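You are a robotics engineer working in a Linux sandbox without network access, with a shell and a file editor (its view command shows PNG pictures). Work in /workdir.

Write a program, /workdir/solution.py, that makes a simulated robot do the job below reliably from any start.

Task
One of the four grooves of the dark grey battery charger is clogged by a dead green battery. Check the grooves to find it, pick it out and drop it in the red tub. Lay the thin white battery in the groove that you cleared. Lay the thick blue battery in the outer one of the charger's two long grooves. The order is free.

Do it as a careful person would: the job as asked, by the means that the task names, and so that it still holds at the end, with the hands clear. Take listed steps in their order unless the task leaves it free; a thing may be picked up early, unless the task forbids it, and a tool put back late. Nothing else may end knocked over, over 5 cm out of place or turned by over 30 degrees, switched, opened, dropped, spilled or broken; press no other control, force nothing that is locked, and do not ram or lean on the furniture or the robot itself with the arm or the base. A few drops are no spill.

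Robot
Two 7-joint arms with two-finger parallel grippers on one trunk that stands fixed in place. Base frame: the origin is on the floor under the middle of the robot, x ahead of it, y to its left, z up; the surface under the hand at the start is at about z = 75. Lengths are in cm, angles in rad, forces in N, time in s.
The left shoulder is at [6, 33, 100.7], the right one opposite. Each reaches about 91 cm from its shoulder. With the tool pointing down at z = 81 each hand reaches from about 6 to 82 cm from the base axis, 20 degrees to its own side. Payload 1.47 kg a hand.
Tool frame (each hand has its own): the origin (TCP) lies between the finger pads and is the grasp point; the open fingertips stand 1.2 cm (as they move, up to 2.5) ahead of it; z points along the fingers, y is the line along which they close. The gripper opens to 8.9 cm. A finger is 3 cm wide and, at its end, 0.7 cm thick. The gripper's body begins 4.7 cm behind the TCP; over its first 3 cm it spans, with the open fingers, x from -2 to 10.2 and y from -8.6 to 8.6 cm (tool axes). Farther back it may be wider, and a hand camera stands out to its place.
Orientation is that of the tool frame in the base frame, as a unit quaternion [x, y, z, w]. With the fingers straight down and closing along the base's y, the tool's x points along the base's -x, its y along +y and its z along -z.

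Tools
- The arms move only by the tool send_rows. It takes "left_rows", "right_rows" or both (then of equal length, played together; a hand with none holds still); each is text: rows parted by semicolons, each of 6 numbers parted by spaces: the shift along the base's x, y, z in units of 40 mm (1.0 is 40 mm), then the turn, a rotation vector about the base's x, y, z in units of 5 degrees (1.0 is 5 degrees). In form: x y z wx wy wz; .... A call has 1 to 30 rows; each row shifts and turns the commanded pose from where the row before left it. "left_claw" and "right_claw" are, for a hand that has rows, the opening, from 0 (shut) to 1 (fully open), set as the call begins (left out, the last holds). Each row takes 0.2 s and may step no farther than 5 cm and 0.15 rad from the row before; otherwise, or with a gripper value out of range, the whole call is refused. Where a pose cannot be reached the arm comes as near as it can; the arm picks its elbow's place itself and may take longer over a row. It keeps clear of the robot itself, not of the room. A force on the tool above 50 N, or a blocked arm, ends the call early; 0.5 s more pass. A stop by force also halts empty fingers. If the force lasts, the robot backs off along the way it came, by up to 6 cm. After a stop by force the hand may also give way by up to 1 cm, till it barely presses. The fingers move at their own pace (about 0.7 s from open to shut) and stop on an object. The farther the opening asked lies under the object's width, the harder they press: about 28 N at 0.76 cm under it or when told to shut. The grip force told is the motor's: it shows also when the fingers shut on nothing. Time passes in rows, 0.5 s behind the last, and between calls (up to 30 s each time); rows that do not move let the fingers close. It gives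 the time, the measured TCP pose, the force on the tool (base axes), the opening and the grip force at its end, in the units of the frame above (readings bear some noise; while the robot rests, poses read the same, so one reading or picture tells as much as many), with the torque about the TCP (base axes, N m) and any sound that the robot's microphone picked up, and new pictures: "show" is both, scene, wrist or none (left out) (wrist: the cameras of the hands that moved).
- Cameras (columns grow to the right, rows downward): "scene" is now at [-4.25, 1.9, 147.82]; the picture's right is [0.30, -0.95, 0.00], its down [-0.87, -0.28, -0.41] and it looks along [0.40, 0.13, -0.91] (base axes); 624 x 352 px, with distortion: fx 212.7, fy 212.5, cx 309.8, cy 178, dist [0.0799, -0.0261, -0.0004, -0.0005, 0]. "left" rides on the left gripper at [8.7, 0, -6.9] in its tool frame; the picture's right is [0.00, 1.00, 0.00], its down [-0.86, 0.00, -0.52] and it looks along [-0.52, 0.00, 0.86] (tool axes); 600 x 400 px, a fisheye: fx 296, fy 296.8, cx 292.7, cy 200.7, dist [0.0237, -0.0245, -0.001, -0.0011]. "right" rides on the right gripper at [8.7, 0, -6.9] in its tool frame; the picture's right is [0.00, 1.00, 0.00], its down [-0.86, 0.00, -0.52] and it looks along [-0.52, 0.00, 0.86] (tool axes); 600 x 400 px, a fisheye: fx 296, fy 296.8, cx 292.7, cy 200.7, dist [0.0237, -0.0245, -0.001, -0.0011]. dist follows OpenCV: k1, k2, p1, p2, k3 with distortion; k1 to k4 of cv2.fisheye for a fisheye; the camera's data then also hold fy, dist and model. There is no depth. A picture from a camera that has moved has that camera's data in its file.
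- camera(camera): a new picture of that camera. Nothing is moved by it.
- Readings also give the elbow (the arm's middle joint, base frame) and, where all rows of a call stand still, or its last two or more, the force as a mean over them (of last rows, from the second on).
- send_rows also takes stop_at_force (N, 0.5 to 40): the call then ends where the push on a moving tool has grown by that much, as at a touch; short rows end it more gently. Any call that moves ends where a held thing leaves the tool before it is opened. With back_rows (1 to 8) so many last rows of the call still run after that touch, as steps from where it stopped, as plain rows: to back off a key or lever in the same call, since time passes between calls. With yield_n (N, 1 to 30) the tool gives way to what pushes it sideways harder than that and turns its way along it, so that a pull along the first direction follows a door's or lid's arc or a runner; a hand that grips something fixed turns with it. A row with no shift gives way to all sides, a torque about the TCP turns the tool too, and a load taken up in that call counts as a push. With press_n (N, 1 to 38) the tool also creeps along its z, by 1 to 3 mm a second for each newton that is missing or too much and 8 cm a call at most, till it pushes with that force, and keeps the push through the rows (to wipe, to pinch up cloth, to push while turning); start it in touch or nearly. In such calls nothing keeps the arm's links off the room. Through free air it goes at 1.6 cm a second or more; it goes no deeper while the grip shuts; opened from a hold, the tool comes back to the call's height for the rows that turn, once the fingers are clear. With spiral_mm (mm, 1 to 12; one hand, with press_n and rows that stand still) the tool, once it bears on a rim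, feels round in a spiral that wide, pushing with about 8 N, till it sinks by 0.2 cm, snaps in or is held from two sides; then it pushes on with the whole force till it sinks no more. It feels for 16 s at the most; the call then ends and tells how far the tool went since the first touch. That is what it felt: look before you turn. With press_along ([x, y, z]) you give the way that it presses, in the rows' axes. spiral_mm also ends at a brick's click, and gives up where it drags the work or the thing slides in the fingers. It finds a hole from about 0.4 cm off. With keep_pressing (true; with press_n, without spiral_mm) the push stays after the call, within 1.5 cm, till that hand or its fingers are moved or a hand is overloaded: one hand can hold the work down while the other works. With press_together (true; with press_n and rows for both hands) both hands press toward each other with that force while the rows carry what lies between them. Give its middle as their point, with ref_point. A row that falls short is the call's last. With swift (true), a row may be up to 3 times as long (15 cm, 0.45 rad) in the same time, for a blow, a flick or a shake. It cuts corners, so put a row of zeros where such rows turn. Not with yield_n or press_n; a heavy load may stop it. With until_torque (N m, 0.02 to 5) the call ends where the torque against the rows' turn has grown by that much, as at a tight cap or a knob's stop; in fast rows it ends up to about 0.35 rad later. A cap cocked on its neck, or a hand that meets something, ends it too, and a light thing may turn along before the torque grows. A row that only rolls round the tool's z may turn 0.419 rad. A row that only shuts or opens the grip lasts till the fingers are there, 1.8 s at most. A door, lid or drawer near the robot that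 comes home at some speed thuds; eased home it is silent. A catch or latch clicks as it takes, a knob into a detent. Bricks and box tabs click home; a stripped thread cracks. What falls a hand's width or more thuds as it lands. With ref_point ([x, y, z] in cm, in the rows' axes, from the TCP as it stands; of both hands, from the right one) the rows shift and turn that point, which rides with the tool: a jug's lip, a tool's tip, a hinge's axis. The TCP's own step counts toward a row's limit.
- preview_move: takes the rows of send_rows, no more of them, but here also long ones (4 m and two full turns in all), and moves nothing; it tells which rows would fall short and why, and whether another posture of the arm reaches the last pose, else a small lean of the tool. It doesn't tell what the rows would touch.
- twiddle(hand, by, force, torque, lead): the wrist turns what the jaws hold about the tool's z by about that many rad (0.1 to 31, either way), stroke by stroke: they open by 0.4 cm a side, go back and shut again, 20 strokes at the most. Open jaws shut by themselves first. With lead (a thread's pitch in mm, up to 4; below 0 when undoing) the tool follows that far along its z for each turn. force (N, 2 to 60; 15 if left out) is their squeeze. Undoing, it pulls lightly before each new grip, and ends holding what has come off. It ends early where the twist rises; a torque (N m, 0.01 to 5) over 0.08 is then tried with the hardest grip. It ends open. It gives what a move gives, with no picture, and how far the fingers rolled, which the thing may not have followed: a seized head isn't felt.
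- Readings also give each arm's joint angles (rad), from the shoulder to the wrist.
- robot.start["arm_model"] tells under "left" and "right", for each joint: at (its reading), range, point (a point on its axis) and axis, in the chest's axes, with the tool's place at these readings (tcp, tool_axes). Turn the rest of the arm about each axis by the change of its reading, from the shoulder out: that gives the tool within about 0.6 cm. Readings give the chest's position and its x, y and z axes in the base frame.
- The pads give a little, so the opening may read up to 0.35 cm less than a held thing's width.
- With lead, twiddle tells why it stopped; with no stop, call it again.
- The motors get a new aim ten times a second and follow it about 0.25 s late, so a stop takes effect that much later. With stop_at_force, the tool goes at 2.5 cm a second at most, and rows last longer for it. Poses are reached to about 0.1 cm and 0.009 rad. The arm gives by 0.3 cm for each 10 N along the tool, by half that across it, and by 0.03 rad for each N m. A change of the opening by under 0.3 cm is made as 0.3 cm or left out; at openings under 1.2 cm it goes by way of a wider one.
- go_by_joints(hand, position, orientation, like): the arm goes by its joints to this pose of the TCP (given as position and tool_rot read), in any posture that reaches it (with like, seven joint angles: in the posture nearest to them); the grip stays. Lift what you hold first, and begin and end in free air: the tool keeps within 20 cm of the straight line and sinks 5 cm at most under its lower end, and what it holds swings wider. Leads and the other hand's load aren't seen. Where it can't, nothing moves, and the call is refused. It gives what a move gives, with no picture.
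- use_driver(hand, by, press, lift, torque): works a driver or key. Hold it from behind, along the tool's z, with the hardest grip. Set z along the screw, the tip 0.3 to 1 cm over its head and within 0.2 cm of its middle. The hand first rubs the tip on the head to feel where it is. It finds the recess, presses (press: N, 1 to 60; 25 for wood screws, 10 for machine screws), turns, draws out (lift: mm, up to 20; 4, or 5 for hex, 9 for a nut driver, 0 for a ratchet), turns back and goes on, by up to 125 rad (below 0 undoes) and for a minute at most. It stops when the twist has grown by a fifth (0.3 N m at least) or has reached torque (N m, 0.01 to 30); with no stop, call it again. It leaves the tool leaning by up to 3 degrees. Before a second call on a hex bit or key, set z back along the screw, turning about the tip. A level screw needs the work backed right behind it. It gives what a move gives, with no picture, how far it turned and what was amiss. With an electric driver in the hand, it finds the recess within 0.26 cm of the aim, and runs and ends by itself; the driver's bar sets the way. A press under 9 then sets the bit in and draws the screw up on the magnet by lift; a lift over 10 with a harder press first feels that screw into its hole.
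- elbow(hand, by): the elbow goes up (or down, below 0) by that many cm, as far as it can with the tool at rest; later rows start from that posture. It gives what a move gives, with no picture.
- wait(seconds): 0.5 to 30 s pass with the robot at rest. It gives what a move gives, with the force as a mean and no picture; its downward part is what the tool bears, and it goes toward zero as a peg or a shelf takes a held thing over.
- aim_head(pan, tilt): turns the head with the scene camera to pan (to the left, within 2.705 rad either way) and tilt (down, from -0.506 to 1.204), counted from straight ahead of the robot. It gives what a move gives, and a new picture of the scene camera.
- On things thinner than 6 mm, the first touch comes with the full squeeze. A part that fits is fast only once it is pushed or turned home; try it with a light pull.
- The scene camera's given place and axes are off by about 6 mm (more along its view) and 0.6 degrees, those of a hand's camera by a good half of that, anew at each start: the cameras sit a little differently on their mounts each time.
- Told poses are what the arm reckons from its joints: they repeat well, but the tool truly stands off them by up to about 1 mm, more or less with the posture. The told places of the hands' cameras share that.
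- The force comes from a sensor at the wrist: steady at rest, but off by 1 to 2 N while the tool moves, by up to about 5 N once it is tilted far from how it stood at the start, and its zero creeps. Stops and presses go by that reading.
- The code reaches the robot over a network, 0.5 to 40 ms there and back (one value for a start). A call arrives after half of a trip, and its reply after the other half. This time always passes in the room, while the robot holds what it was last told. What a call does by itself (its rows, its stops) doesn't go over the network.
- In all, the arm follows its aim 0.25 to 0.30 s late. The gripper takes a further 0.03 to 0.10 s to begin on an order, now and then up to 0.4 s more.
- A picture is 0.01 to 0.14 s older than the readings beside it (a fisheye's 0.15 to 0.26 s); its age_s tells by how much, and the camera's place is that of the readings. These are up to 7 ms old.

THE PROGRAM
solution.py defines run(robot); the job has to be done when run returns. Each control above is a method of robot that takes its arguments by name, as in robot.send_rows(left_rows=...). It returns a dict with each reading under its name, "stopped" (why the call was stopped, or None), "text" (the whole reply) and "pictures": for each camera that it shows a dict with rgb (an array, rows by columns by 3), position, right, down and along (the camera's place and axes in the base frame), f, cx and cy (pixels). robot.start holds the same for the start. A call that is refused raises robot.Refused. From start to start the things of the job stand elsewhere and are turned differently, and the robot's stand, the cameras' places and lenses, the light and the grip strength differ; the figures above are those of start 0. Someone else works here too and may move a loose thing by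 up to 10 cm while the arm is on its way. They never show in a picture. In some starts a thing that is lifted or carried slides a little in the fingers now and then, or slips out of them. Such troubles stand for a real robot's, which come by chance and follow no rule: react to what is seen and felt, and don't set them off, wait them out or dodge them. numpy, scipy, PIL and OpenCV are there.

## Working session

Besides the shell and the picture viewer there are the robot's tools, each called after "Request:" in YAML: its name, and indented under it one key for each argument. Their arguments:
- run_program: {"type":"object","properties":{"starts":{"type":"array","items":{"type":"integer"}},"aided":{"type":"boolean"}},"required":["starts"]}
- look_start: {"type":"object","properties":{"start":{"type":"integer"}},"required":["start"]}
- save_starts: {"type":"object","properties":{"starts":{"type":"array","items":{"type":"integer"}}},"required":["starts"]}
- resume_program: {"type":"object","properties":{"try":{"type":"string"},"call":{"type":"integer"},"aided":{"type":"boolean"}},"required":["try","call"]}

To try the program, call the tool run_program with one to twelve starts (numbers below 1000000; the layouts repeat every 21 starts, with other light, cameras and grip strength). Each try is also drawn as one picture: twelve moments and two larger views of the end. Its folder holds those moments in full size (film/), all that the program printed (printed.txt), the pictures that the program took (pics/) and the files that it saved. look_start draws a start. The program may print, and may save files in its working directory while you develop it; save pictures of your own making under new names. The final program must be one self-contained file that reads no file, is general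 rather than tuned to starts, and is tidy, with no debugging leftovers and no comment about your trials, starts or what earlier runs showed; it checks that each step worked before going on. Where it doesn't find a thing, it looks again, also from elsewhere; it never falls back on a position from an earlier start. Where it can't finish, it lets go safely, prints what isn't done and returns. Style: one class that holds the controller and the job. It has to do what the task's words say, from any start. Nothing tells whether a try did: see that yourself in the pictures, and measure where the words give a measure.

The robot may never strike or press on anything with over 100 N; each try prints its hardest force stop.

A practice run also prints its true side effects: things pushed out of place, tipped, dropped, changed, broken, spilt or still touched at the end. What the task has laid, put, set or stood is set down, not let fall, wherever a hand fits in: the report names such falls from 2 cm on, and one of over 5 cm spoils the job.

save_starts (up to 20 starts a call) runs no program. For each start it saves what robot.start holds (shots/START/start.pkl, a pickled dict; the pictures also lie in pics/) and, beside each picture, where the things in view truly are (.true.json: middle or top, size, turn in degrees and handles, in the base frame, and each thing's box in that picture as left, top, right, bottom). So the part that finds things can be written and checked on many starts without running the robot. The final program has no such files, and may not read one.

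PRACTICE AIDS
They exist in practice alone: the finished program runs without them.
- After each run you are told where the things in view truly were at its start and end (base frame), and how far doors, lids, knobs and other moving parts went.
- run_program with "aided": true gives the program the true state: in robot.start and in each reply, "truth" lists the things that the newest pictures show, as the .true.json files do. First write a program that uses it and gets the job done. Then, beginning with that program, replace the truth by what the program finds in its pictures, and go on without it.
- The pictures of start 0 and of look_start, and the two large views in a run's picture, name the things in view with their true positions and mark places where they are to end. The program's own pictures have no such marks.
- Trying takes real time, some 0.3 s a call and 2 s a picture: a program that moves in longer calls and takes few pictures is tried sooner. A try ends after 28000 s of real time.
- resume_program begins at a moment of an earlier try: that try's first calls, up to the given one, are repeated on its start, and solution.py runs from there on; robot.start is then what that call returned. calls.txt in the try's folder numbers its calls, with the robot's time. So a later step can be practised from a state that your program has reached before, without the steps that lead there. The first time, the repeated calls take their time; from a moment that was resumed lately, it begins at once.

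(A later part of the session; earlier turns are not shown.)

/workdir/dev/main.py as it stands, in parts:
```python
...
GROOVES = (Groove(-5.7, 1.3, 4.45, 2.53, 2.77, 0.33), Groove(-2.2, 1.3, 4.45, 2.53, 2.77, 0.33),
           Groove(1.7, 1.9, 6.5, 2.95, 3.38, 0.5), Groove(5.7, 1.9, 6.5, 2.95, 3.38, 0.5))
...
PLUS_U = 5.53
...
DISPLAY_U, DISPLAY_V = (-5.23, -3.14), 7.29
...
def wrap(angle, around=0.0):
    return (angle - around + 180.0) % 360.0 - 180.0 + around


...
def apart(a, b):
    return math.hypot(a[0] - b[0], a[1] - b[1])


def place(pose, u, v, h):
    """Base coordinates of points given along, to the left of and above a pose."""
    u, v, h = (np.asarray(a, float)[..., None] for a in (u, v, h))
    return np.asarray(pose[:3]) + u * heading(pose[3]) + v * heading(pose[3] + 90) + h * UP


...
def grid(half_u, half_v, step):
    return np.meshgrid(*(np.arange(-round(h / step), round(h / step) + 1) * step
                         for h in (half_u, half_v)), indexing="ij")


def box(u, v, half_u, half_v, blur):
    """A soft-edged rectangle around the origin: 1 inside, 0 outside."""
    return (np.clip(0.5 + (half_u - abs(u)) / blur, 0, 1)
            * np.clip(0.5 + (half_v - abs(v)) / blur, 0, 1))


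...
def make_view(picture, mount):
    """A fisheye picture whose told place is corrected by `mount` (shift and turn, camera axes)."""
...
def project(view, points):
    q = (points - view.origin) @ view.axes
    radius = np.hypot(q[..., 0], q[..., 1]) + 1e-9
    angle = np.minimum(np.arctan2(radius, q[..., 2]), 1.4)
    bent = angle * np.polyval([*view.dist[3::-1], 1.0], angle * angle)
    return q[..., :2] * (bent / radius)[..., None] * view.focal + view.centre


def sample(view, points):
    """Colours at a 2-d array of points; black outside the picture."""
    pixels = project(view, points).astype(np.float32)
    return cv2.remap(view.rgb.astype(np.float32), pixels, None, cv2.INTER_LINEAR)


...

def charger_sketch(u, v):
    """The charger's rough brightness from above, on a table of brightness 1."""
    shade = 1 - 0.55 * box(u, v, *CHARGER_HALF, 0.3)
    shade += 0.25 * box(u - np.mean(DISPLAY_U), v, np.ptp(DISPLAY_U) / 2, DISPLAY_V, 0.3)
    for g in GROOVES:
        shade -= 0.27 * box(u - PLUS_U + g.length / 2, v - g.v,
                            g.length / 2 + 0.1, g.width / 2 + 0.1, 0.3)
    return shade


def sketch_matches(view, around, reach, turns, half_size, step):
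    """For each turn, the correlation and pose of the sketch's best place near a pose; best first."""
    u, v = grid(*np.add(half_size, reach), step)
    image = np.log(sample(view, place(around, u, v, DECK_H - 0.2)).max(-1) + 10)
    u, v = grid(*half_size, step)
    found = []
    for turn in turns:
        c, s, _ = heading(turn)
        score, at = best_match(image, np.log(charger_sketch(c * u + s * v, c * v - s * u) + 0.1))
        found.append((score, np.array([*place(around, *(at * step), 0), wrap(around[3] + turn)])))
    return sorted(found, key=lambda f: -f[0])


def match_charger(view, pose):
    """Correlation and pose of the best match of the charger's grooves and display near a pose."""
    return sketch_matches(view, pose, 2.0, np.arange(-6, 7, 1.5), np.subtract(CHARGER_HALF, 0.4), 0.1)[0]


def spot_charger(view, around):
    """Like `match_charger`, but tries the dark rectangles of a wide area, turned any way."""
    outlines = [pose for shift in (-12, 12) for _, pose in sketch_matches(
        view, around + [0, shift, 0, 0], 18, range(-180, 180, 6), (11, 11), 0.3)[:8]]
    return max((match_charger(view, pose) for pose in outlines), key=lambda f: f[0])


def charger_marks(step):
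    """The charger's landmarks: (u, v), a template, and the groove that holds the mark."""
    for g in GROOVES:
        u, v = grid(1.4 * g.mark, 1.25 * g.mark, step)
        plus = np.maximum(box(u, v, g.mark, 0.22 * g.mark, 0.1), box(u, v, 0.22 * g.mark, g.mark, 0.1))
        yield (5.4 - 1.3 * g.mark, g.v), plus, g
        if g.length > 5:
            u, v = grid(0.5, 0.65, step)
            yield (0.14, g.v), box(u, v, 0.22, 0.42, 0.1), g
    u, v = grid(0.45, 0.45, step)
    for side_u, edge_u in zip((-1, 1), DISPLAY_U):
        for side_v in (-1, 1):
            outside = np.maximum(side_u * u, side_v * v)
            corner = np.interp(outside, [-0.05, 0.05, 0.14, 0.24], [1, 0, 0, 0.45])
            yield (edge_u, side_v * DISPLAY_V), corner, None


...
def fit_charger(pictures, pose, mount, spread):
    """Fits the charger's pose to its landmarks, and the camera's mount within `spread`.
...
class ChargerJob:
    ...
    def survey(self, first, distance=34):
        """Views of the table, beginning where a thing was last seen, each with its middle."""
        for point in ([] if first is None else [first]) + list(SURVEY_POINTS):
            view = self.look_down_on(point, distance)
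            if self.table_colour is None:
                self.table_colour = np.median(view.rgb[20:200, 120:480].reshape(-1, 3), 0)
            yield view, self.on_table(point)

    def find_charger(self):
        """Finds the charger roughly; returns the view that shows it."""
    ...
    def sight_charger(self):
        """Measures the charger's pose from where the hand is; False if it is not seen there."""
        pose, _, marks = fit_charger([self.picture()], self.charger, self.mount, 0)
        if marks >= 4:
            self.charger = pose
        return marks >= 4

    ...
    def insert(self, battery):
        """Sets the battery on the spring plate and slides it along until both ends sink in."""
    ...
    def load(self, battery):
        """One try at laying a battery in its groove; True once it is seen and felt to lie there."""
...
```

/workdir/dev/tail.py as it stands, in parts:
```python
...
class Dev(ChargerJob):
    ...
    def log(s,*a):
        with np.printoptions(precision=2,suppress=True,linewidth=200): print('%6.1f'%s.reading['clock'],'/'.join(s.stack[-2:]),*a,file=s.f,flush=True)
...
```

```bash
cd /workdir && sed -n 420,900p dev/main.py
```

```text
            raise RuntimeError("the arm cannot reach its place")
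        return False

    def lift(self, rise, **options):
        return self.move(self.hand()[0] + rise * UP, **options)

    def touch_down(self, depth, force):
        """Lowers the hand slowly by `depth` at most; True if it met something."""
        return self.lift(-depth, step=0.1, stop_at_force=force)

    def rise_to(self, height):
        """Raises the fingertips to a height above the table, unless they are above it."""
        rise = height - self.tip_height()
        if rise > 0.2:
            self.lift(rise, step=1.0, must_arrive=False)

    def open_to(self, width):
        self.send([np.zeros(6)] * 5, right_claw=width / FULL_OPENING)

    def park_left_arm(self):
        row = (np.array(LEFT_REST) - self.reading["left_position"]) / 4 / 20
        self.reading = self.robot.send_rows(left_rows=";".join(["%.4f %.4f %.4f 0 0 0" % tuple(row)] * 20))

    def go_to_rest(self):
        """Takes the right hand up and away, in a posture that leaves all joints room."""
        self.rise_to(22)
        self.reading = self.robot.go_by_joints(
            hand="right", position=list(RIGHT_REST), orientation=attitude(-90, 0).as_quat().tolist(),
            like=[-0.3, 0.4, 0.8, 1.8, -0.3, 1.2, -1.0])

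    # Looking

    def picture(self):
        return self.robot.camera(camera="right")["pictures"]["right"]

    def view(self):
        return make_view(self.picture(), self.mount)

    def on_table(self, point, height=0.0):
        return np.array([point[0], point[1], self.table + height, 0.0])

    def look_down_on(self, point, distance):
        """A view of a place on the table, from straight above where the arm reaches so far."""
        direction, reach = bearing(point)
        yaw = direction - np.interp(reach, [30, 55], [70, 180])
        pitch = np.interp(reach, [75, 95], [22, 50])
        sight = np.array([-math.sin(math.radians(22)), 0.0, math.cos(math.radians(22))])
        position = self.on_table(point)[:3] - attitude(yaw, pitch).apply(distance * sight + CAMERA_OFFSET)
        position[2] = max(position[2], self.table + TRAVEL_H + 3.0)
        self.rise_to(TRAVEL_H)
        self.move(position, yaw, pitch, must_arrive=False)
        return self.view()

    def survey(self, first, distance=34):
        """Views of the table, beginning where a thing was last seen, each with its middle."""
        for point in ([] if first is None else [first]) + list(SURVEY_POINTS):
            view = self.look_down_on(point, distance)
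            if self.table_colour is None:
                self.table_colour = np.median(view.rgb[20:200, 120:480].reshape(-1, 3), 0)
            yield view, self.on_table(point)

    def find_charger(self):
        """Finds the charger roughly; returns the view that shows it."""
        for view, middle in self.survey(self.charger):
            score, pose = spot_charger(view, middle)
            if score > 0.5:
                self.charger = pose
                return view
        raise RuntimeError("the charger is not to be seen")

    def sight_charger(self):
        """Measures the charger's pose from where the hand is; False if it is not seen there."""
        pose, _, marks = fit_charger([self.picture()], self.charger, self.mount, 0)
        if marks >= 4:
            self.charger = pose
        return marks >= 4

    def hover_over_charger(self, u, v, height, turn, pitch):
        point = place(self.charger, u, v, height)
        self.move(point, self.reachable_yaw(self.charger[3] + turn, point), pitch)

    def check_charger(self):
        """Measures the charger's pose anew, and looks for it if it has been moved."""
        for _ in range(3):
            self.rise_to(TRAVEL_H)
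            self.hover_over_charger(-3, 0, 13, -180, 10)
            if self.sight_charger():
                return
            self.find_charger()
        raise RuntimeError("the charger's landmarks are not to be seen")

    def find_tub(self):
        """Finds the tub, and ends with the hand above it."""
        def rough_places():
            if self.tub is not None:
                yield self.tub
            for view, middle in self.survey(self.tub):
                found = spot_tub(view, middle, 35, self.table_colour)
                if found:
                    yield found[0]

        for point in rough_places():
            for _ in range(3):
                found = spot_tub(self.look_down_on(point, 23), self.on_table(point), 20, self.table_colour)
                if not found:
                    break
                pose, whole = found
                if whole and apart(pose, point) < 2.5:
                    self.tub = pose
                    return
                point = pose
        raise RuntimeError("the tub is not to be seen")

    def groove_under(self, point):
        u, v, _ = relative(self.charger, point)
        return next((g for g in GROOVES if abs(v - g.v) < g.width / 2 + 0.9
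                     and PLUS_U - g.length - 1.3 < u < CHARGER_HALF[0]), None)

    def resting_height(self, battery, point):
        on_charger = (abs(relative(self.charger, point)[:2]) < CHARGER_HALF).all()
        return battery.diameter / 2 + (DECK_H - 0.3 if on_charger else 0.0)

    def inspect(self, battery, point):
        """The battery's pose and the view from above that shows it, if it lies near a point."""
        for _ in range(3):
            view = self.look_down_on(point, 21)
            around = self.on_table(point, self.resting_height(battery, point))
            pose, sureness = spot_battery(view, battery, around, 13, self.table_colour)
            if sureness < 0.55:
                return None
            if apart(pose, point) < 3:
                return (pose, view) if sureness > 0.72 else None
            point = pose
        return None

    def find(self, battery):
        """The battery's pose and a view of it from above."""
        def likely_places():
            if battery in self.last_seen:
                yield self.last_seen[battery]
            for view, middle in self.survey(self.last_seen.get(battery)):
                around = self.on_table(middle, battery.diameter / 2)
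                pose, sureness = spot_battery(view, battery, around, 28, self.table_colour)
                if sureness > 0.55:
                    yield pose

        for point in likely_places():
            found = self.inspect(battery, point)
            if found:
                pose, view = found
                earlier_yaw = self.last_seen.get(battery, pose)[3]
                pose[3] = wrap(2 * pose[3], 2 * earlier_yaw) / 2
                if plus_print_ratio(view, battery, pose) < 0.5:
                    pose[3] += 180
                self.last_seen[battery] = pose
                return pose, view
        raise RuntimeError("it is not to be seen")

    # Getting ready

    def prepare(self):
        """Finds the charger and its clogged groove, calibrates the camera and finds the tub."""
        self.park_left_arm()
        self.go_to_rest()
        self.open_to(0)
        view = self.find_charger()
        if WHITE not in self.grooves:
            self.check_grooves(view)
        self.calibrate()
        self.find_tub()

    def check_grooves(self, view):
        """Notes the groove in which the green battery lies: the white one is to go there."""
        around = place(self.charger, 2, 0, DECK_H + GREEN.diameter / 2)
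        pose, sureness = spot_battery(view, GREEN, around, 14, self.table_colour)
        if sureness < 0.6 or not self.groove_under(pose):
            pose, _ = self.find(GREEN)
        self.last_seen[GREEN] = pose
        self.grooves[WHITE] = min((g for g in GROOVES if g.length == WHITE.length),
                                  key=lambda g: abs(relative(self.charger, pose)[1] - g.v))

    def calibrate(self):
        """Fits the camera's mount to views of the charger from all sides, and feels its height."""
        pictures = []
        for station in ((3, -5, 13, 0, 5), (3, 5, 13, 0, 5), (1, -3, 13, -90, 10),
                        (-2, 5, 16, -180, 20), (-3, -5, 13, -180, 10)):
            self.hover_over_charger(*station)
            pictures.append(self.picture())
        charger, mount, marks = fit_charger(pictures, self.charger, np.zeros(6), MOUNT_SPREAD)
        if marks < 4:
            raise RuntimeError("the views of the charger do not agree")
        self.charger, self.mount = charger, mount
        self.hover_over_charger(*BARE_DECK, DECK_H + TIP_SHUT + 5, -90, 0)
        self.lift(-3.5, step=0.5, stop_at_force=3)
        if self.reading["stopped"] or not self.touch_down(3, 3):
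            raise RuntimeError("the charger's top is not where it was seen")
        self.table = self.charger[2] = self.hand()[0][2] - TIP_SHUT - DECK_H
        self.charger, self.mount, _ = fit_charger(pictures, self.charger, np.zeros(6), MOUNT_SPREAD)
        self.rise_to(TRAVEL_H)

    # Handling a battery

    def look_closely(self, battery, pose, view):
        """The battery's pose from that view and a second one, taken just above it."""
        for _ in range(2):
            self.hover_over(pose, pose[3], 0, battery.diameter + 1.4)
            if self.move(pose[:3] + 6.5 * UP, step=0.5, stop_at_force=4):
                raise RuntimeError("something is in the way above it")
            close_view = self.view()
            pose, fit = max((fit_battery([view, close_view], battery, pose + [0, 0, rise, 0, 0],
                                         self.table_colour) for rise in (0, -1, 1, 2)),
                            key=lambda found: found[1])
            if fit < 0.7:
                raise RuntimeError("it is no longer where it was seen")
            if plus_print_ratio(close_view, battery, pose) > 0.5:
                break
            pose[3:] = pose[3] + 180, -pose[4]
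        if pose[2] - self.table < battery.diameter / 2 + 0.5:
            pose[2], pose[4] = self.table + battery.diameter / 2, 0.0
        self.last_seen[battery] = pose
        return pose

    def hover_over(self, point, yaw, pitch, opening):
        self.rise_to(TRAVEL_H)
        tips = self.on_table(point, TRAVEL_H + 0.5 + pitch / 40)[:3]
        self.move(tips - attitude(yaw, pitch).apply([0, 0, TIP_OPEN]), self.reachable_yaw(yaw, point), pitch,
                  right_claw=opening / FULL_OPENING)

    def grip(self, battery, pose, turn=0, pitch=0.0, shift=0.0, margin=1.4):
        """Lowers the fingers astride the battery and shuts them; False if they find no room.

        turn: the hand's yaw against the battery's; shift: the battery's place across the pads.
        """
        span = battery.length if turn % 180 else battery.diameter
        groove = self.groove_under(pose)
        depth = min(battery.bite, pose[2] - self.table - (groove.rim if groove else 0.0) - 0.1)
        yaw = pose[3] + turn
        tip = [shift, 0, np.interp(span, [2, 4.5, 6.5], [TIP_OPEN, 2.4, 2.0])]
        goal = pose[:3] - depth * UP - attitude(yaw, pitch).apply(tip)
        if turn or pitch:
            self.hover_over(pose, yaw, pitch, span + margin)
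            if self.move(goal + 2.5 * UP, step=0.5, stop_at_force=3):
                return False
        else:
            self.move(goal + 2.5 * UP, wrap(yaw, self.hand()[1]), step=1.0,
                      right_claw=(span + margin) / FULL_OPENING)
        if self.move(goal, step=0.15, stop_at_force=3):
            self.lift(0.1)
        if self.hand()[0][2] - goal[2] > max(depth - 0.1, 0.15):
            return False
        self.open_to(0)
        if abs(self.reading["right_grip_width"] + 0.05 - span) > 0.25:
            self.open_to(min(self.reading["right_grip_width"] + 1.0, FULL_OPENING))
            raise RuntimeError("the fingers did not close on it")
        position, yaw, pitch = self.hand()
        self.held = battery
        self.hold = attitude(yaw, pitch).inv().apply(pose[:3] - position) * [1, 0, 1]
        return True

    def pick(self, battery, pose, view):
        """Lifts the battery; True if it is held as a groove needs it: level and by its middle."""
        if lean(pose):
            turn = 90 * round((bearing(pose)[0] - 180 - pose[3]) / 90)
            ways = [dict(turn=turn, pitch=lean(pose), shift=-1.2)]
        else:
            pose = self.look_closely(battery, pose, view)
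            ways = [{}, dict(margin=0.6), dict(turn=90, shift=1.1), dict(turn=90, shift=-1.1)]
        way = next((w for w in ways if self.grip(battery, pose, **w)), None)
        if way is None:
            raise RuntimeError("the fingers cannot get down beside it")
        self.rise_to(max(CARRY_H, pose[2] - self.table + 2.5) - battery.bite)
        return "turn" not in way and pose[2] - self.table < battery.diameter

    def move_held(self, point, yaw=None, pitch=None, **options):
        """Moves the held battery's middle to a point."""
        _, hand_yaw, hand_pitch = self.hand()
        yaw, pitch = hand_yaw if yaw is None else yaw, hand_pitch if pitch is None else pitch
        return self.move(point - attitude(yaw, pitch).apply(self.hold), yaw, pitch, **options)

    def carry(self, point, yaw, pitch=0.0):
        """Carries the held battery low over the table, but over the tub if that is near the way."""
        way = np.linspace(self.hand()[0], point[:3], 30)
        height = CARRY_H + pitch / 20
        if min(apart(p, self.tub) for p in way) < 11:
            height += TRAVEL_H + 1 - CARRY_H
        elif min(apart(p, self.charger) for p in way) < 10:
            height += 1
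        self.rise_to(height - self.held.bite)
        self.move_held(self.on_table(point, height)[:3], self.reachable_yaw(yaw, point), pitch)

    def release(self):
        battery, self.held = self.held, None
        position, yaw, pitch = self.hand()
        self.last_seen[battery] = np.array([*position + attitude(yaw, pitch).apply(self.hold), yaw, 0.0])
        self.open_to(self.reading["right_grip_width"] + 0.9)

    def set_down(self):
        """Lays the held battery on a free place of the table in front of the charger."""
        others = [pose for battery, pose in self.last_seen.items() if battery != self.held]
        places = [place(self.charger, -14, v, 0) for v in (-6, 0, -12, 6)]
        point = max(places, key=lambda p: min(8, apart(p, self.tub) - 7, *(apart(p, o) for o in others)))
        self.carry(point, *self.hand()[1:])
        self.let_go()

    def let_go(self):
        """Lowers the held battery onto whatever is beneath it and opens the fingers."""
        if not self.lift(min(0, 2.2 - self.tip_height()), step=0.5, stop_at_force=3):
            self.touch_down(2.8, 3)
        self.release()

    def recover(self):
        """Leaves the hand empty and in free air, whatever state a step has left it in."""
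        for step, needs_battery in ((self.set_down, True), (self.let_go, True), (self.go_to_rest, False)):
            try:
                if bool(self.held) == needs_battery:
                    step()
            except self.troubles as trouble:
                print(f"While making room: {trouble}.")

    # The tub

    def is_in_tub(self, pose):
        return abs(relative(self.tub, pose)[:2]).max() < TUB_SIDE / 2

    def drop_in_tub(self):
        lay = self.last_seen[self.held]
        if self.groove_under(lay):
            self.carry(place(self.charger, -10, relative(self.charger, lay)[1], 0), self.hand()[1])
        direction, reach = bearing(self.tub)
        way = self.tub[:3] - self.on_table(self.hand()[0])[:3]
        if np.linalg.norm(way) > 14 and reach < 80:
            self.carry(self.tub[:3] - 13 * way / np.linalg.norm(way), direction - 180)
        self.find_tub()
        pitch = lean(self.tub + [*3 * heading(direction), 0])
        self.move_held(place(self.tub, 0, 0, TRAVEL_H + 1.5), bearing(self.tub)[0] - 180, pitch)
        if (self.move_held(place(self.tub, 0, 0, 2.2 + pitch / 12), step=0.5, stop_at_force=3)
                and self.tip_height() > TUB_H - 2):
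            raise RuntimeError("the hand met something on its way into the tub")
        self.release()
        self.rise_to(TRAVEL_H + 1)

    def discard(self, battery):
        """One try at getting a battery into the tub; True once it is seen to lie there."""
        pose, view = self.find(battery)
        if apart(pose, self.tub) < 17:
            self.find_tub()
            if self.is_in_tub(pose):
                return True
        self.pick(battery, pose, view)
        self.drop_in_tub()
        return False

    # The grooves

    def is_in_groove(self, battery, pose):
        groove = self.grooves[battery]
        u, v, _ = relative(self.charger, pose)
        return abs(u - PLUS_U + groove.length / 2) < 0.5 and abs(v - groove.v) < 0.4

    def hover_over_groove(self, battery):
        """Brings the held battery above its groove, along the groove's own line, and takes aim."""
        groove, expected = self.grooves[battery], self.charger
        self.carry(place(expected, -10, groove.v, 0), expected[3])
        for back, rise in ((0, 1.5), (2, 3.5)):
            point = place(expected, PLUS_U - groove.length / 2 - back, groove.v, CARRY_H + rise)
            self.move_held(point, self.reachable_yaw(expected[3], point), 0)
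            if self.sight_charger() and apart(self.charger, expected) < 1:
                return
        raise RuntimeError("the charger is no longer in its place")

    def slide(self, shift, force, turn=0.0, **options):
        """Slides along the grooves and pitches while pressing down; returns the fingertips' height."""
        row = np.append(shift * heading(self.charger[3]), turn * heading(self.charger[3] + 90)) / 3
        self.send([row] * 3 + [np.zeros(6)] * 2, press_n=force, **options)
        return self.tip_height()

    def insert(self, battery):
        """Sets the battery on the spring plate and slides it along until both ends sink in."""
        groove = self.grooves[battery]
        self.hover_over_groove(battery)
        yaw = wrap(self.charger[3], self.hand()[1])
        point = place(self.charger, PLUS_U - groove.length / 2 - 0.45, groove.v,
                      groove.rim + battery.diameter / 2 + 1.3)
        self.move_held(point + 0.3 * UP, yaw, 2.0, step=0.5)
        self.move_held(point, yaw, 2.0)
        if not self.touch_down(1.9, 2.5):
            raise RuntimeError("the groove is not where it was seen")
        on_plate = max(self.tip_height(), groove.plate + battery.diameter / 2 - battery.bite - 0.22)
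        if not any(self.slide(0.07, 4) < on_plate - 0.13 and self.slide(0, 9) < groove.rim + 0.3
                   for _ in range(15)):
            raise RuntimeError("it did not sink into the groove")
        # Dipping the minus end takes it past the plate's slanted top, which would push it out.
        self.slide(-0.05, 9, turn=-3.0, ref_point=attitude(yaw, 2.0).apply(self.hold).tolist())
        self.release()
        self.rise_to(CARRY_H + 0.5)

    def press_home(self, battery):
        """Presses on the battery in its groove; True if it then lies on the groove's floor."""
        groove = self.grooves[battery]
        seated = FLOOR_H + battery.diameter + TIP_SHUT
        middle = PLUS_U - groove.length / 2
        self.rise_to(CARRY_H + 0.5)
        self.open_to(0)
        self.hover_over_charger(middle, groove.v, seated + 3, 0, 0)
        self.hover_over_charger(middle, groove.v, seated + 1.8, 0, 0)
        pressed = self.touch_down(2.2, 2.5) and -0.35 < self.slide(0, 10) + TIP_OPEN - seated < 0.15
        self.rise_to(CARRY_H + 0.5)
        return pressed

    def load(self, battery):
        """One try at laying a battery in its groove; True once it is seen and felt to lie there."""
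        self.check_charger()
        pose, view = self.find(battery)
        if self.is_in_groove(battery, pose):
            if self.press_home(battery):
                return True
            pose, view = self.find(battery)
        if self.pick(battery, pose, view):
            self.insert(battery)
        else:
            self.recover()
        return False

    # The job

    def persist(self, name, step, tries):
        """Repeats a step until it reports success; False if it never does."""
        for _ in range(tries):
            try:
                if step() is not False:
                    return True
            except self.troubles as trouble:
                print(f"{name}: {trouble}.")
                self.recover()
        return False

    def run(self):
        if not self.persist("Getting ready", self.prepare, 4):
            print("Not done: nothing was moved, as the charger or the tub could not be found.")
            return
        if not self.persist("Green battery", lambda: self.discard(GREEN), 10):
            print("Not done: the green battery is not in the tub.")
        for battery in (WHITE, BLUE):
            name = f"{battery.colour.title()} battery"
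            clogged = self.groove_under(self.last_seen[GREEN]) == self.grooves[battery]
            if clogged or not self.persist(name, lambda: self.load(battery), 12):
                print(f"Not done: the {battery.colour} battery is not in its groove.")
        self.recover()


def run(robot):
    ChargerJob(robot).run()
```

```bash
cd /workdir && sed -n 900,1500p dev/main.py; cat dev/tail.py; cat dev/t_chg3.py; cat dev/t_chg5.py
```

```text
# ---- development wrapper ----
import pickle, functools, traceback
NAMES={'green':'alkaline AAA battery','white':'rechargeable AAA battery','blue':'lithium battery'}
class Dev(ChargerJob):
    def __init__(s,robot):
        super().__init__(robot); s.T={}; s.n=0; s.f=open('log.txt','w'); s.stack=[]; s.note(robot.start); s.springs=[]
    def log(s,*a):
        with np.printoptions(precision=2,suppress=True,linewidth=200): print('%6.1f'%s.reading['clock'],'/'.join(s.stack[-2:]),*a,file=s.f,flush=True)
    def note(s,r):
        for t in r.get('truth') or []:
            if 'yaw' in t and 'centre' in t: s.T[t['name']]=t
        s.springs=[t['now'] for t in r.get('truth') or [] if 'now' in t and abs(t['now'])>0.005]
    def picture(s):
        r=s.robot.camera(camera='right'); s.note(r); s.n+=1
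        pickle.dump({'pic':r['pictures']['right'],'last':{k:v for k,v in s.reading.items() if k!='pictures'},'truth':r.get('truth'),'mount':s.mount,'table':s.table,'tc':s.table_colour,'charger':s.charger},open(f'{s.n:02d}_{s.stack[-1] if s.stack else ""}.pkl','wb'))
        return r['pictures']['right']
    def tp(s,c): t=s.T[NAMES[c]]; return np.array([*t['centre'],t['yaw'],t['tilt']])
    def tc(s): t=s.T['battery charger']; return np.array([*t['centre'][:2],75,t['yaw']+90])
    def state(s,b,snap=True):
        if 'truth' not in s.robot.start: return ''
        if snap: s.picture()
        p=s.tp(b.colour); return f'true uvh {np.round(relative(s.tc(),p),2)} yaw {wrap(p[3]-s.tc()[3]):.0f} tilt {p[4]} spr {s.springs} chg {s.tc()}'
def traced(name):
    f=getattr(ChargerJob,name)
    def g(s,*a,**k):
        s.stack.append(name); aided='truth' in s.robot.start
        try:
            if name=='release' and s.stack[-2:-1]==['insert']: s.log('before release',s.reading['right_ft_force'],s.state(s.held))
            r=f(s,*a,**k)
            if name=='calibrate': s.log('table',s.table,'mount',s.mount,'charger',s.charger,s.charger-s.tc() if aided else '')
            elif name=='find': s.log(a[0].colour,r[0],r[0]-s.tp(a[0].colour) if aided else '')
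            elif name=='pick': s.log(r,s.last_seen[a[0]],'hold',s.hold,s.reading['right_grip_width'],s.last_seen[a[0]]-s.tp(a[0].colour) if aided else '')
            elif name=='grip': s.log(r,k,'tips %.2f'%s.tip_height())
            elif name=='find_tub': s.log(s.tub)
            elif name=='sight_charger': s.log(r,s.charger,s.charger-s.tc() if aided else '')
            elif name=='hover_over_groove' and aided:
                p,y,pi=s.hand(); t=s.tp(a[0].colour); s.log('hold err',attitude(y,pi).inv().apply(t[:3]-p)-s.hold,'yaw',wrap(t[3]-y),'tilt',t[4],np.array(s.reading['right_joint angles']))
            elif name=='slide': s.log(a[0],a[1],'%.2f'%(r-(s.grooves[s.held].rim if s.held else 0)),s.reading['right_ft_force'],'Ty',s.reading['right_torque'][1],relative(s.charger,s.hand()[0]))
            elif name=='touch_down': s.log(r,'h %.2f'%(s.hand()[0][2]-s.table),s.reading['right_ft_force'])
            elif name in('insert','press_home'): s.log(r,s.state(a[0]))
            elif name in('discard','load','is_in_groove','set_down','recover','drop_in_tub'): s.log(r)
            return r
        except Exception as e:
            if not getattr(e,'seen',0): s.log('EXC',repr(e)[:200],np.hstack(s.hand()),np.array(s.reading['right_joint angles'])); e.seen=1
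            raise
        finally: s.stack.pop()
    setattr(Dev,name,g)
for n in 'grip is_in_groove calibrate find pick find_tub find_charger inspect sight_charger hover_over_groove slide touch_down insert press_home discard load set_down recover drop_in_tub release carry go_to_rest'.split(): traced(n)
def run(robot):
    d=Dev(robot); d.run(); print('t',d.reading['clock'],'pics',d.n)
import sys,pickle,glob,numpy as np,cv2,re,time
from multiprocessing import Pool
sys.path.insert(0,'dev'); import main as M
def job(f):
    d=pickle.load(open(f,'rb'))
    c=np.array(re.search(r'charger \[(.*?)\]',open(f.rsplit('/',1)[0]+'/log.txt').read()).group(1).split(),float)
    v=M.make_view(d['pic'],d['mount']); ray=v.axes[:,2]; mid=np.array([*(v.origin+ray*(75-v.origin[2])/ray[2])[:2],75,0]); t0=time.time()
    if 'charger' in f: mid=np.array([45,-8,75,0.]) if d['charger'] is None else np.array([*d['charger'][:2],75,0])
    O=[pose for shift in (-12, 12) for _, pose in M.sketch_matches(v, mid + [0, shift, 0, 0], 18, range(-180, 180, 6), (11, 11), 0.3)[:8]]
    R=[M.match_charger(v,p) for p in O]; good=[M.apart(p,c)<1.5 and abs(M.wrap(p[3]-c[3]))<5 for s,p in R]
    tr=[(s,M.apart(p,c)) for (s,p),g in zip(R,good) if g]
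    return (*max(tr,default=(0,0)),max([s for (s,p),g in zip(R,good) if not g and (M.apart(p,c)>3 or abs(M.wrap(p[3]-c[3]))>20)],default=0),time.time()-t0)
if __name__=='__main__':
    for pat in (glob.glob('runs/01[5689]_*/*find_charger.pkl')+glob.glob('runs/023_*/*find_charger.pkl'),glob.glob('runs/023_*/[45]*_find.pkl')+glob.glob('runs/018_*/*_find.pkl')):
        R=np.array(Pool(2).map(job,sorted(pat)))
        print('true',np.round(np.sort(R[:,0]),2).tolist(),'\nerr max %.2f'%R[:,1].max(),'false',np.round(np.percentile(R[:,2],[50,90,100]),2),'t',R[:,3].mean().round(1))
import sys,pickle,glob,numpy as np,cv2,re
sys.path.insert(0,'dev'); import main as M
tiles=[]; acc=[]
for f in sorted(glob.glob('runs/01[89]_*/01_find_charger.pkl')):
    d=pickle.load(open(f,'rb'))
    c=np.array(re.search(r'charger \[(.*?)\]',open(f.rsplit('/',1)[0]+'/log.txt').read()).group(1).split(),float)
    v=M.make_view(d['pic'],d['mount']); p=M.match_charger(v,c)[1]
    u,w=M.grid(9,10,0.07); S=M.sample(v,M.place(p,u,w,2.3)); S=S/np.percentile(S[:20].max(-1),50)*200; acc.append(S)
    if len(tiles)<2: tiles.append(S)
m=np.mean(acc,0); tiles+= [m,np.dstack([M.charger_sketch(u,w)*200]*3)]
cv2.imwrite('dev/o.png',np.clip(np.hstack([t[::-1,::-1] for t in tiles]),0,255).astype(np.uint8)[...,::-1])
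g=m.max(-1)/200
np.set_printoptions(linewidth=250)
print('v=5.7 ',np.round(g[::7,np.abs(w[0]-5.7).argmin()],1)); print('v=-4  ',np.round(g[::7,np.abs(w[0]+4).argmin()],1)); print('v=-2.2',np.round(g[::7,np.abs(w[0]+2.2).argmin()],1))
```

```bash
cd /workdir && cat > dev/t_chg6.py <<'EOF'
import sys,pickle,glob,numpy as np,cv2,re
sys.path.insert(0,'dev'); import main as M
acc=[]
for f in sorted(glob.glob('runs/01[5689]_*/01_find_charger.pkl')):
    d=pickle.load(open(f,'rb')); L=open(f.rsplit('/',1)[0]+'/log.txt').read()
    c=np.array(re.search(r'charger \[(.*?)\]',L).group(1).split(),float)
    mt=np.array(re.search(r'mount \[(.*?)\]',L).group(1).split(),float)
    v=M.make_view(d['pic'],mt)
    u,w=M.grid(9,10,0.05); S=M.sample(v,M.place(c,u,w,2.3)); S=S/np.percentile(S[:20].max(-1),50)*200; acc.append(S)
print(len(acc))
m=np.mean(acc,0); tiles= [acc[0],m,np.dstack([M.charger_sketch(u,w)*200]*3)]
cv2.imwrite('dev/o.png',np.clip(np.hstack([t[::-1,::-1] for t in tiles]),0,255).astype(np.uint8)[...,::-1])
g=m.max(-1)/200
np.set_printoptions(linewidth=250)
print('u     ',np.round(u[::8,0],1))
for vv in (5.7,1.7,-2.2,-4,0): print('v=%4.1f'%vv,np.round(g[::8,np.abs(w[0]-vv).argmin()],1))
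print('v     ',np.round(w[0,::8],1))
for uu in (3,-4.2,-1): print('u=%4.1f'%uu,np.round(g[np.abs(u[:,0]-uu).argmin(),::8],1))
EOF
python3 dev/t_chg6.py
```

```text
24
u      [-9.  -8.6 -8.2 -7.8 -7.4 -7.  -6.6 -6.2 -5.8 -5.4 -5.  -4.6 -4.2 -3.8 -3.4 -3.  -2.6 -2.2 -1.8 -1.4 -1.  -0.6 -0.2  0.2  0.6  1.   1.4  1.8  2.2  2.6  3.   3.4  3.8  4.2  4.6  5.   5.4  5.8  6.2  6.6  7.   7.4  7.8  8.2  8.6  9. ]
v= 5.7 [1.  1.  0.9 0.8 0.7 0.4 0.5 0.8 0.9 0.5 0.8 1.1 1.3 0.7 0.6 0.4 0.4 0.2 0.2 0.3 0.8 0.8 0.6 0.3 0.4 0.3 0.4 0.5 0.4 0.5 0.4 0.2 0.2 0.6 0.6 0.3 0.1 0.2 0.2 0.3 0.9 1.  1.  1.  1.1 1.1]
v= 1.7 [1.  1.  0.9 0.8 0.7 0.4 0.5 0.8 0.8 0.5 0.8 1.1 1.3 0.7 0.6 0.4 0.4 0.2 0.2 0.3 0.7 0.7 0.6 0.3 0.4 0.3 0.4 0.5 0.4 0.6 0.4 0.2 0.2 0.5 0.6 0.3 0.1 0.2 0.2 0.3 0.8 0.9 1.  1.  1.  1. ]
v=-2.2 [1.1 1.  1.  0.8 0.7 0.4 0.6 1.  0.8 0.5 0.8 1.2 1.3 0.8 0.6 0.5 0.5 0.3 0.6 0.6 0.6 0.6 0.5 0.3 0.5 0.8 0.7 0.3 0.6 0.5 0.5 0.6 0.2 0.2 0.6 0.3 0.2 0.2 0.3 0.8 0.8 0.9 1.  1.  1.  1. ]
v=-4.0 [1.1 1.  1.  0.9 0.7 0.4 0.6 0.8 0.9 0.5 0.8 0.8 0.8 0.8 0.6 0.5 0.5 0.3 0.6 0.6 0.6 0.6 0.6 0.6 0.6 0.5 0.5 0.5 0.5 0.5 0.5 0.5 0.5 0.5 0.5 0.5 0.5 0.5 0.5 0.8 0.9 1.  1.  1.  1.1 1.1]
v= 0.0 [1.1 1.  0.9 0.8 0.7 0.4 0.6 0.8 0.9 0.5 0.7 0.7 0.7 0.7 0.6 0.5 0.4 0.3 0.5 0.5 0.5 0.5 0.5 0.5 0.5 0.5 0.5 0.5 0.5 0.5 0.5 0.5 0.5 0.5 0.5 0.5 0.4 0.4 0.4 0.4 0.6 0.7 0.7 0.7 0.6 0.5]
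v      [-10.   -9.6  -9.2  -8.8  -8.4  -8.   -7.6  -7.2  -6.8  -6.4  -6.   -5.6  -5.2  -4.8  -4.4  -4.   -3.6  -3.2  -2.8  -2.4  -2.   -1.6  -1.2  -0.8  -0.4   0.    0.4   0.8   1.2   1.6   2.    2.4   2.8   3.2   3.6   4.    4.4   4.8   5.2   5.6   6.
   6.4   6.8   7.2   7.6   8.    8.4   8.8   9.2   9.6  10. ]
u= 3.0 [0.8 0.9 0.9 0.9 0.9 0.8 0.5 0.5 0.7 0.8 0.6 0.2 0.1 0.4 0.5 0.5 0.5 0.5 0.2 0.4 0.4 0.3 0.5 0.5 0.5 0.5 0.4 0.2 0.2 0.4 0.2 0.2 0.3 0.4 0.5 0.5 0.4 0.3 0.2 0.4 0.2 0.2 0.3 0.4 0.4 0.6 0.6 0.7 0.7 0.7 0.7]
u=-4.2 [1.1 1.1 1.1 1.  1.  0.9 0.6 0.6 1.2 1.3 1.3 1.3 1.3 1.3 1.3 0.8 0.8 1.2 1.3 1.3 1.3 1.4 1.3 1.  0.7 0.7 1.  1.2 1.3 1.3 1.3 1.3 1.3 0.8 0.7 0.7 1.1 1.2 1.3 1.3 1.3 1.3 1.3 0.6 0.5 0.5 0.5 0.5 0.5 0.6 1.1]
u=-1.0 [1.  1.  1.  1.  0.9 0.9 0.6 0.6 0.6 0.6 0.6 0.6 0.6 0.6 0.6 0.6 0.6 0.5 0.6 0.6 0.6 0.5 0.5 0.5 0.5 0.5 0.4 0.2 0.2 0.9 0.4 0.1 0.3 0.4 0.5 0.5 0.4 0.2 0.2 0.8 0.5 0.2 0.3 0.4 0.4 0.5 0.6 0.6 0.6 0.6 0.6]
```

View /workdir/dev/o.png

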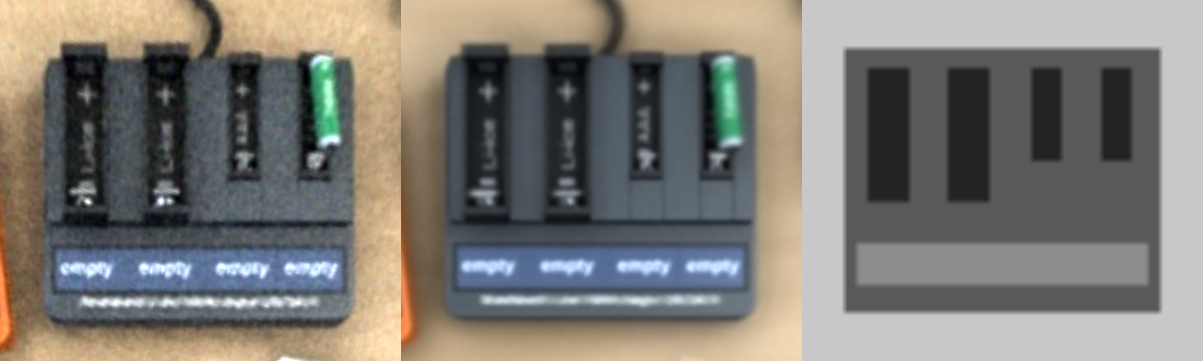

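```bash
cd /workdir && python3 - <<'EOF'
s=open('dev/main.py').read()
a=s.index('def charger_sketch'); b=s.index('def sketch_matches')
s=s[:a]+'''def charger_sketch(u, v):
    """The charger's rough brightness from above, on a table of brightness 1."""
    def patch(near, far, middle, half_width):
        return box(u - (near + far) / 2, v - middle, (far - near) / 2, half_width, 0.3)

    body, display, label = (-7.0, 6.3, 0, 7.8), (*DISPLAY_U, 0, DISPLAY_V), (-6.2, -5.7, 0, 6)
    shade = 1 - 0.48 * patch(*body) + 0.23 * patch(*display) + 0.4 * patch(*label)
    for g in GROOVES:
        start = PLUS_U - g.length - 1.1
        hollow, print_on_floor = (start, 6.3, g.v, g.width / 2 + 0.15), (start + 0.8, 4.8, g.v, 0.35)
        word = (-4.6, -4.0, g.v, 1.3)
        shade += 0.3 * (patch(*print_on_floor) - patch(*hollow)) + 0.5 * patch(*word)
    return shade


'''+s[b:]
open('dev/main.py','w').write(s)
EOF
time python3 dev/t_chg3.py
```

```text
true [0.0, 0.0, 0.0, 0.76, 0.77, 0.78, 0.78, 0.78, 0.78, 0.79, 0.79, 0.79, 0.79, 0.79, 0.79, 0.8, 0.8, 0.8, 0.8, 0.8, 0.8, 0.8, 0.8, 0.8, 0.81, 0.81, 0.81, 0.81, 0.81] 
err max 0.80 false [0.   0.54 0.55] t 1.2
true [0.0, 0.0, 0.0, 0.0, 0.0, 0.0, 0.0, 0.0, 0.0, 0.7, 0.74, 0.74, 0.75, 0.77, 0.78, 0.78, 0.78, 0.79, 0.79, 0.8, 0.8, 0.87, 0.87, 0.87, 0.87, 0.87, 0.87] 
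err max 0.33 false [0.52 0.56 0.61] t 1.2
real	0m37.198s
user	1m5.224s
sys	0m0.389s
```

```bash
cd /workdir && cat > dev/t_chg7.py <<'EOF'
import sys,pickle,glob,numpy as np,cv2,re,time
from multiprocessing import Pool
sys.path.insert(0,'dev'); import main as M
half=eval(sys.argv[1]); step=float(sys.argv[2]); dt=int(sys.argv[3]); K=int(sys.argv[4])
def job(f):
    d=pickle.load(open(f,'rb'))
    c=np.array(re.search(r'charger \[(.*?)\]',open(f.rsplit('/',1)[0]+'/log.txt').read()).group(1).split(),float)
    v=M.make_view(d['pic'],d['mount']); ray=v.axes[:,2]; mid=np.array([*(v.origin+ray*(75-v.origin[2])/ray[2])[:2],75,0]); t0=time.time()
    if 'charger' in f: mid=np.array([45,-8,75,0.]) if d['charger'] is None else np.array([*d['charger'][:2],75,0])
    O=M.sketch_matches(v, mid, 28, range(-180, 180, dt), half, step)[:K]
    R=[M.match_charger(v,p) for _,p in O]; good=[M.apart(p,c)<1.5 and abs(M.wrap(p[3]-c[3]))<5 for s,p in R]
    tr=[(s,M.apart(p,c)) for (s,p),g in zip(R,good) if g]
    px=M.project(v,M.place(c,[-6,-6,6,6],[-7,7,-7,7],2)); vis=((px>0)&(px<[600,400])).all()
    return (*max(tr,default=(0,0)),max([s for (s,p),g in zip(R,good) if not g and (M.apart(p,c)>3 or abs(M.wrap(p[3]-c[3]))>20)],default=0),time.time()-t0,vis,good[0],M.apart(mid,c))
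if __name__=='__main__':
    for pat in (glob.glob('runs/01[5689]_*/*find_charger.pkl')+glob.glob('runs/023_*/*find_charger.pkl'),glob.glob('runs/023_*/[45]*_find.pkl')+glob.glob('runs/018_*/*_find.pkl')):
        R=np.array(Pool(2).map(job,sorted(pat))); V=R[R[:,4]>0]
        print('true',np.round(np.sort(V[:,0]),2).tolist(),'first',V[:,5].sum(),'of',len(V),'missed at',V[V[:,0]==0,6].round(),'\nerr max %.2f'%R[:,1].max(),'false',np.round(np.percentile(R[:,2],[50,90,100]),2),'t',R[:,3].mean().round(1))
EOF
python3 dev/t_chg7.py "(7.0,7.0)" 0.25 5 6; python3 dev/t_chg7.py "(6.2,6.2)" 0.25 5 6;  python3 dev/t_chg7.py "(9,9)" 0.3 5 6
```

```text
true [0.76, 0.76, 0.76, 0.76, 0.77, 0.78, 0.78, 0.78, 0.79, 0.79, 0.79, 0.79, 0.79, 0.79, 0.79, 0.8, 0.8, 0.8, 0.8, 0.8, 0.8, 0.8, 0.8, 0.81, 0.81, 0.81, 0.81, 0.81, 0.82] first 29.0 of 29 missed at [] 
err max 0.80 false [0.61 0.65 0.67] t 0.7
true [0.0, 0.0, 0.7, 0.74, 0.74, 0.74, 0.74, 0.75, 0.75, 0.75, 0.76, 0.76, 0.77, 0.78, 0.78, 0.78, 0.79, 0.79, 0.8, 0.81, 0.86, 0.87, 0.87, 0.87, 0.87, 0.87] first 24.0 of 26 missed at [22. 25.] 
err max 0.36 false [0.61 0.64 0.68] t 0.7
true [0.76, 0.76, 0.76, 0.76, 0.77, 0.78, 0.78, 0.78, 0.79, 0.79, 0.79, 0.79, 0.79, 0.79, 0.79, 0.8, 0.8, 0.8, 0.8, 0.8, 0.8, 0.8, 0.8, 0.81, 0.81, 0.81, 0.81, 0.81, 0.82] first 29.0 of 29 missed at [] 
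err max 0.85 false [0.66 0.67 0.67] t 0.7
true [0.0, 0.0, 0.7, 0.74, 0.74, 0.74, 0.74, 0.75, 0.75, 0.75, 0.76, 0.76, 0.77, 0.78, 0.78, 0.78, 0.79, 0.79, 0.8, 0.81, 0.86, 0.87, 0.87, 0.87, 0.87, 0.88] first 24.0 of 26 missed at [22. 25.] 
err max 0.37 false [0.66 0.67 0.69] t 0.6
true [0.0, 0.76, 0.76, 0.76, 0.77, 0.78, 0.78, 0.78, 0.79, 0.79, 0.79, 0.79, 0.79, 0.79, 0.79, 0.8, 0.8, 0.8, 0.8, 0.8, 0.8, 0.8, 0.8, 0.8, 0.81, 0.81, 0.81, 0.81, 0.82] first 28.0 of 29 missed at [32.] 
err max 0.80 false [0.48 0.55 0.55] t 0.5
true [0.0, 0.0, 0.0, 0.0, 0.0, 0.7, 0.74, 0.74, 0.75, 0.75, 0.76, 0.76, 0.77, 0.78, 0.78, 0.78, 0.79, 0.79, 0.8, 0.81, 0.87, 0.87, 0.87, 0.87, 0.87, 0.87] first 18.0 of 26 missed at [34. 34. 22. 25. 34.] 
err max 0.37 false [0.5  0.57 0.59] t 0.5
```

```bash
cd /workdir && python3 - <<'EOF'
s=open('dev/main.py').read()
a=s.index('def spot_charger'); b=s.index('def charger_marks')
s=s[:a]+'''def spot_charger(view, around):
    """Like `match_charger`, but for a charger that stands anywhere in a wide area, turned any way."""
    rough = sketch_matches(view, around, 28, range(-180, 180, 5), (7, 7), 0.25)
    return max((match_charger(view, pose) for _, pose in rough[:5]), key=lambda f: f[0])


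'''+s[b:]
a=s.index('    def find_charger'); b=s.index('    def sight_charger')
s=s[:a]+'''    def find_charger(self):
        """Finds the charger roughly; returns the view that shows it best."""
        sightings = []
        for view, middle in self.survey(self.charger):
            sightings.append((*spot_charger(view, middle), view))
            if sightings[-1][0] > 0.7:
                break
        score, pose, view = max(sightings, key=lambda s: s[0])
        if score < 0.55:
            raise RuntimeError("the charger is not to be seen")
        self.charger = pose
        return view

'''+s[b:]
open('dev/main.py','w').write(s)
EOF
cat > dev/t_chg8.py <<'EOF'
# match_charger / fit_charger on all close pictures (sight_charger, calibrate)
import sys,pickle,glob,numpy as np,cv2,re,time
from multiprocessing import Pool
sys.path.insert(0,'dev'); import main as M
def job(f):
    d=pickle.load(open(f,'rb'))
    c=np.array(re.search(r'charger \[(.*?)\]',open(f.rsplit('/',1)[0]+'/log.txt').read()).group(1).split(),float)
    v=M.make_view(d['pic'],d['mount']); rng=np.random.default_rng(abs(hash(f))%1000)
    g=c+np.array([*rng.uniform(-1.2,1.2,2),0,rng.uniform(-3,3)])
    s,p=M.match_charger(v,g)
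    q,_,n=M.fit_charger([d['pic']],g,d['mount'],0)
    return s,M.apart(p,c),abs(p[3]-c[3]),n,M.apart(q,c),abs(q[3]-c[3]),d['last']['right_grip_width']
if __name__=='__main__':
    F=sorted(glob.glob('runs/01[89]_*/*sight_charger.pkl')+glob.glob('runs/02[01]_*/*sight_charger.pkl'))
    R=np.array(Pool(2).map(job,F)); np.set_printoptions(precision=2,suppress=True,linewidth=200)
    print(len(F)); print(np.percentile(R,[0,5,25,50,75,95,100],axis=0))
    print('fails',(R[:,3]<4).sum(),'bad accepted',((R[:,3]>=4)&(R[:,4]>0.3)).sum())
    for f,r in zip(F,R):
        if r[3]<4 or r[4]>0.3: print(f,r)
EOF
ls runs | tr '\n' ' '; python3 dev/t_chg8.py
```

```text
003_start0 004_start0 005_start0 006_start0 007_start1 007_start12 007_start2 007_start3 007_start4 007_start5 007_start6 007_start7 008_start0 009_start0 010_start0 011_start0 012_start0 013_start0 014_start0 014_start4 015_start10 015_start15 015_start8 015_start9 016_start10 016_start11 016_start13 016_start14 016_start16 016_start7 017_start0 018_start10 018_start17 018_start18 018_start19 018_start20 018_start22 019_start42 019_start43 019_start44 019_start45 019_start46 019_start47 019_start48 019_start54 020_start2 021_start2 022_start22 023_start22 85
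[[ 0.43  0.01  0.01  5.    0.    0.    0.  ]
 [ 0.47  0.02  0.06  5.    0.01  0.01  0.  ]
 [ 0.58  0.11  0.25  6.    0.02  0.04  1.04]
 [ 0.67  0.24  0.44  9.    0.03  0.08  1.61]
 [ 0.71  0.29  0.81  9.    0.05  0.16  1.92]
 [ 0.75  0.33  1.21 10.    0.09  0.32  2.51]
 [ 0.77  0.42  1.64 10.    0.18  0.5   2.52]]
fails 0 bad accepted 0
```

```bash
cd /workdir && cat dev/main.py dev/tail.py > solution.py && python3 -c "import ast;ast.parse(open('solution.py').read())" && cat dev/summ.py
```

```text
import sys,glob,re
for d in sorted(glob.glob(sys.argv[1])):
    L=open(d+'/log.txt').read().splitlines(); out=[]; sl=[]
    for l in L:
        m=re.search(r'/slide (\S+) (\d+) (\S+)',l)
        if m: sl.append(m.group(3)); continue
        if 'hold err' in l: out.append('hold'+re.search(r'\[.*?\]',l).group(0).replace('  ',' '))
        if 'before release' in l:
            out.append('n%d %s'%(len(sl),' '.join(sl[:1]+sl[-3:]))); sl=[]
            m=re.search(r'spr (\[.*?\])',l); out.append(m.group(1) if m else '')
        if '/press_home' in l and 'touch' not in l: out.append('P'+' '.join(sl)+(' F' if 'False' in l else '')+' |'); sl=[]
        if 'EXC' in l: out.append('EXC '+l.split('EXC')[1][13:50]); sl=[]
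        if '/grip' in l and ('False' in l or '{}' not in l): out.append(l.split('/grip')[1])
    print(d.split('_')[-1],*out)
```

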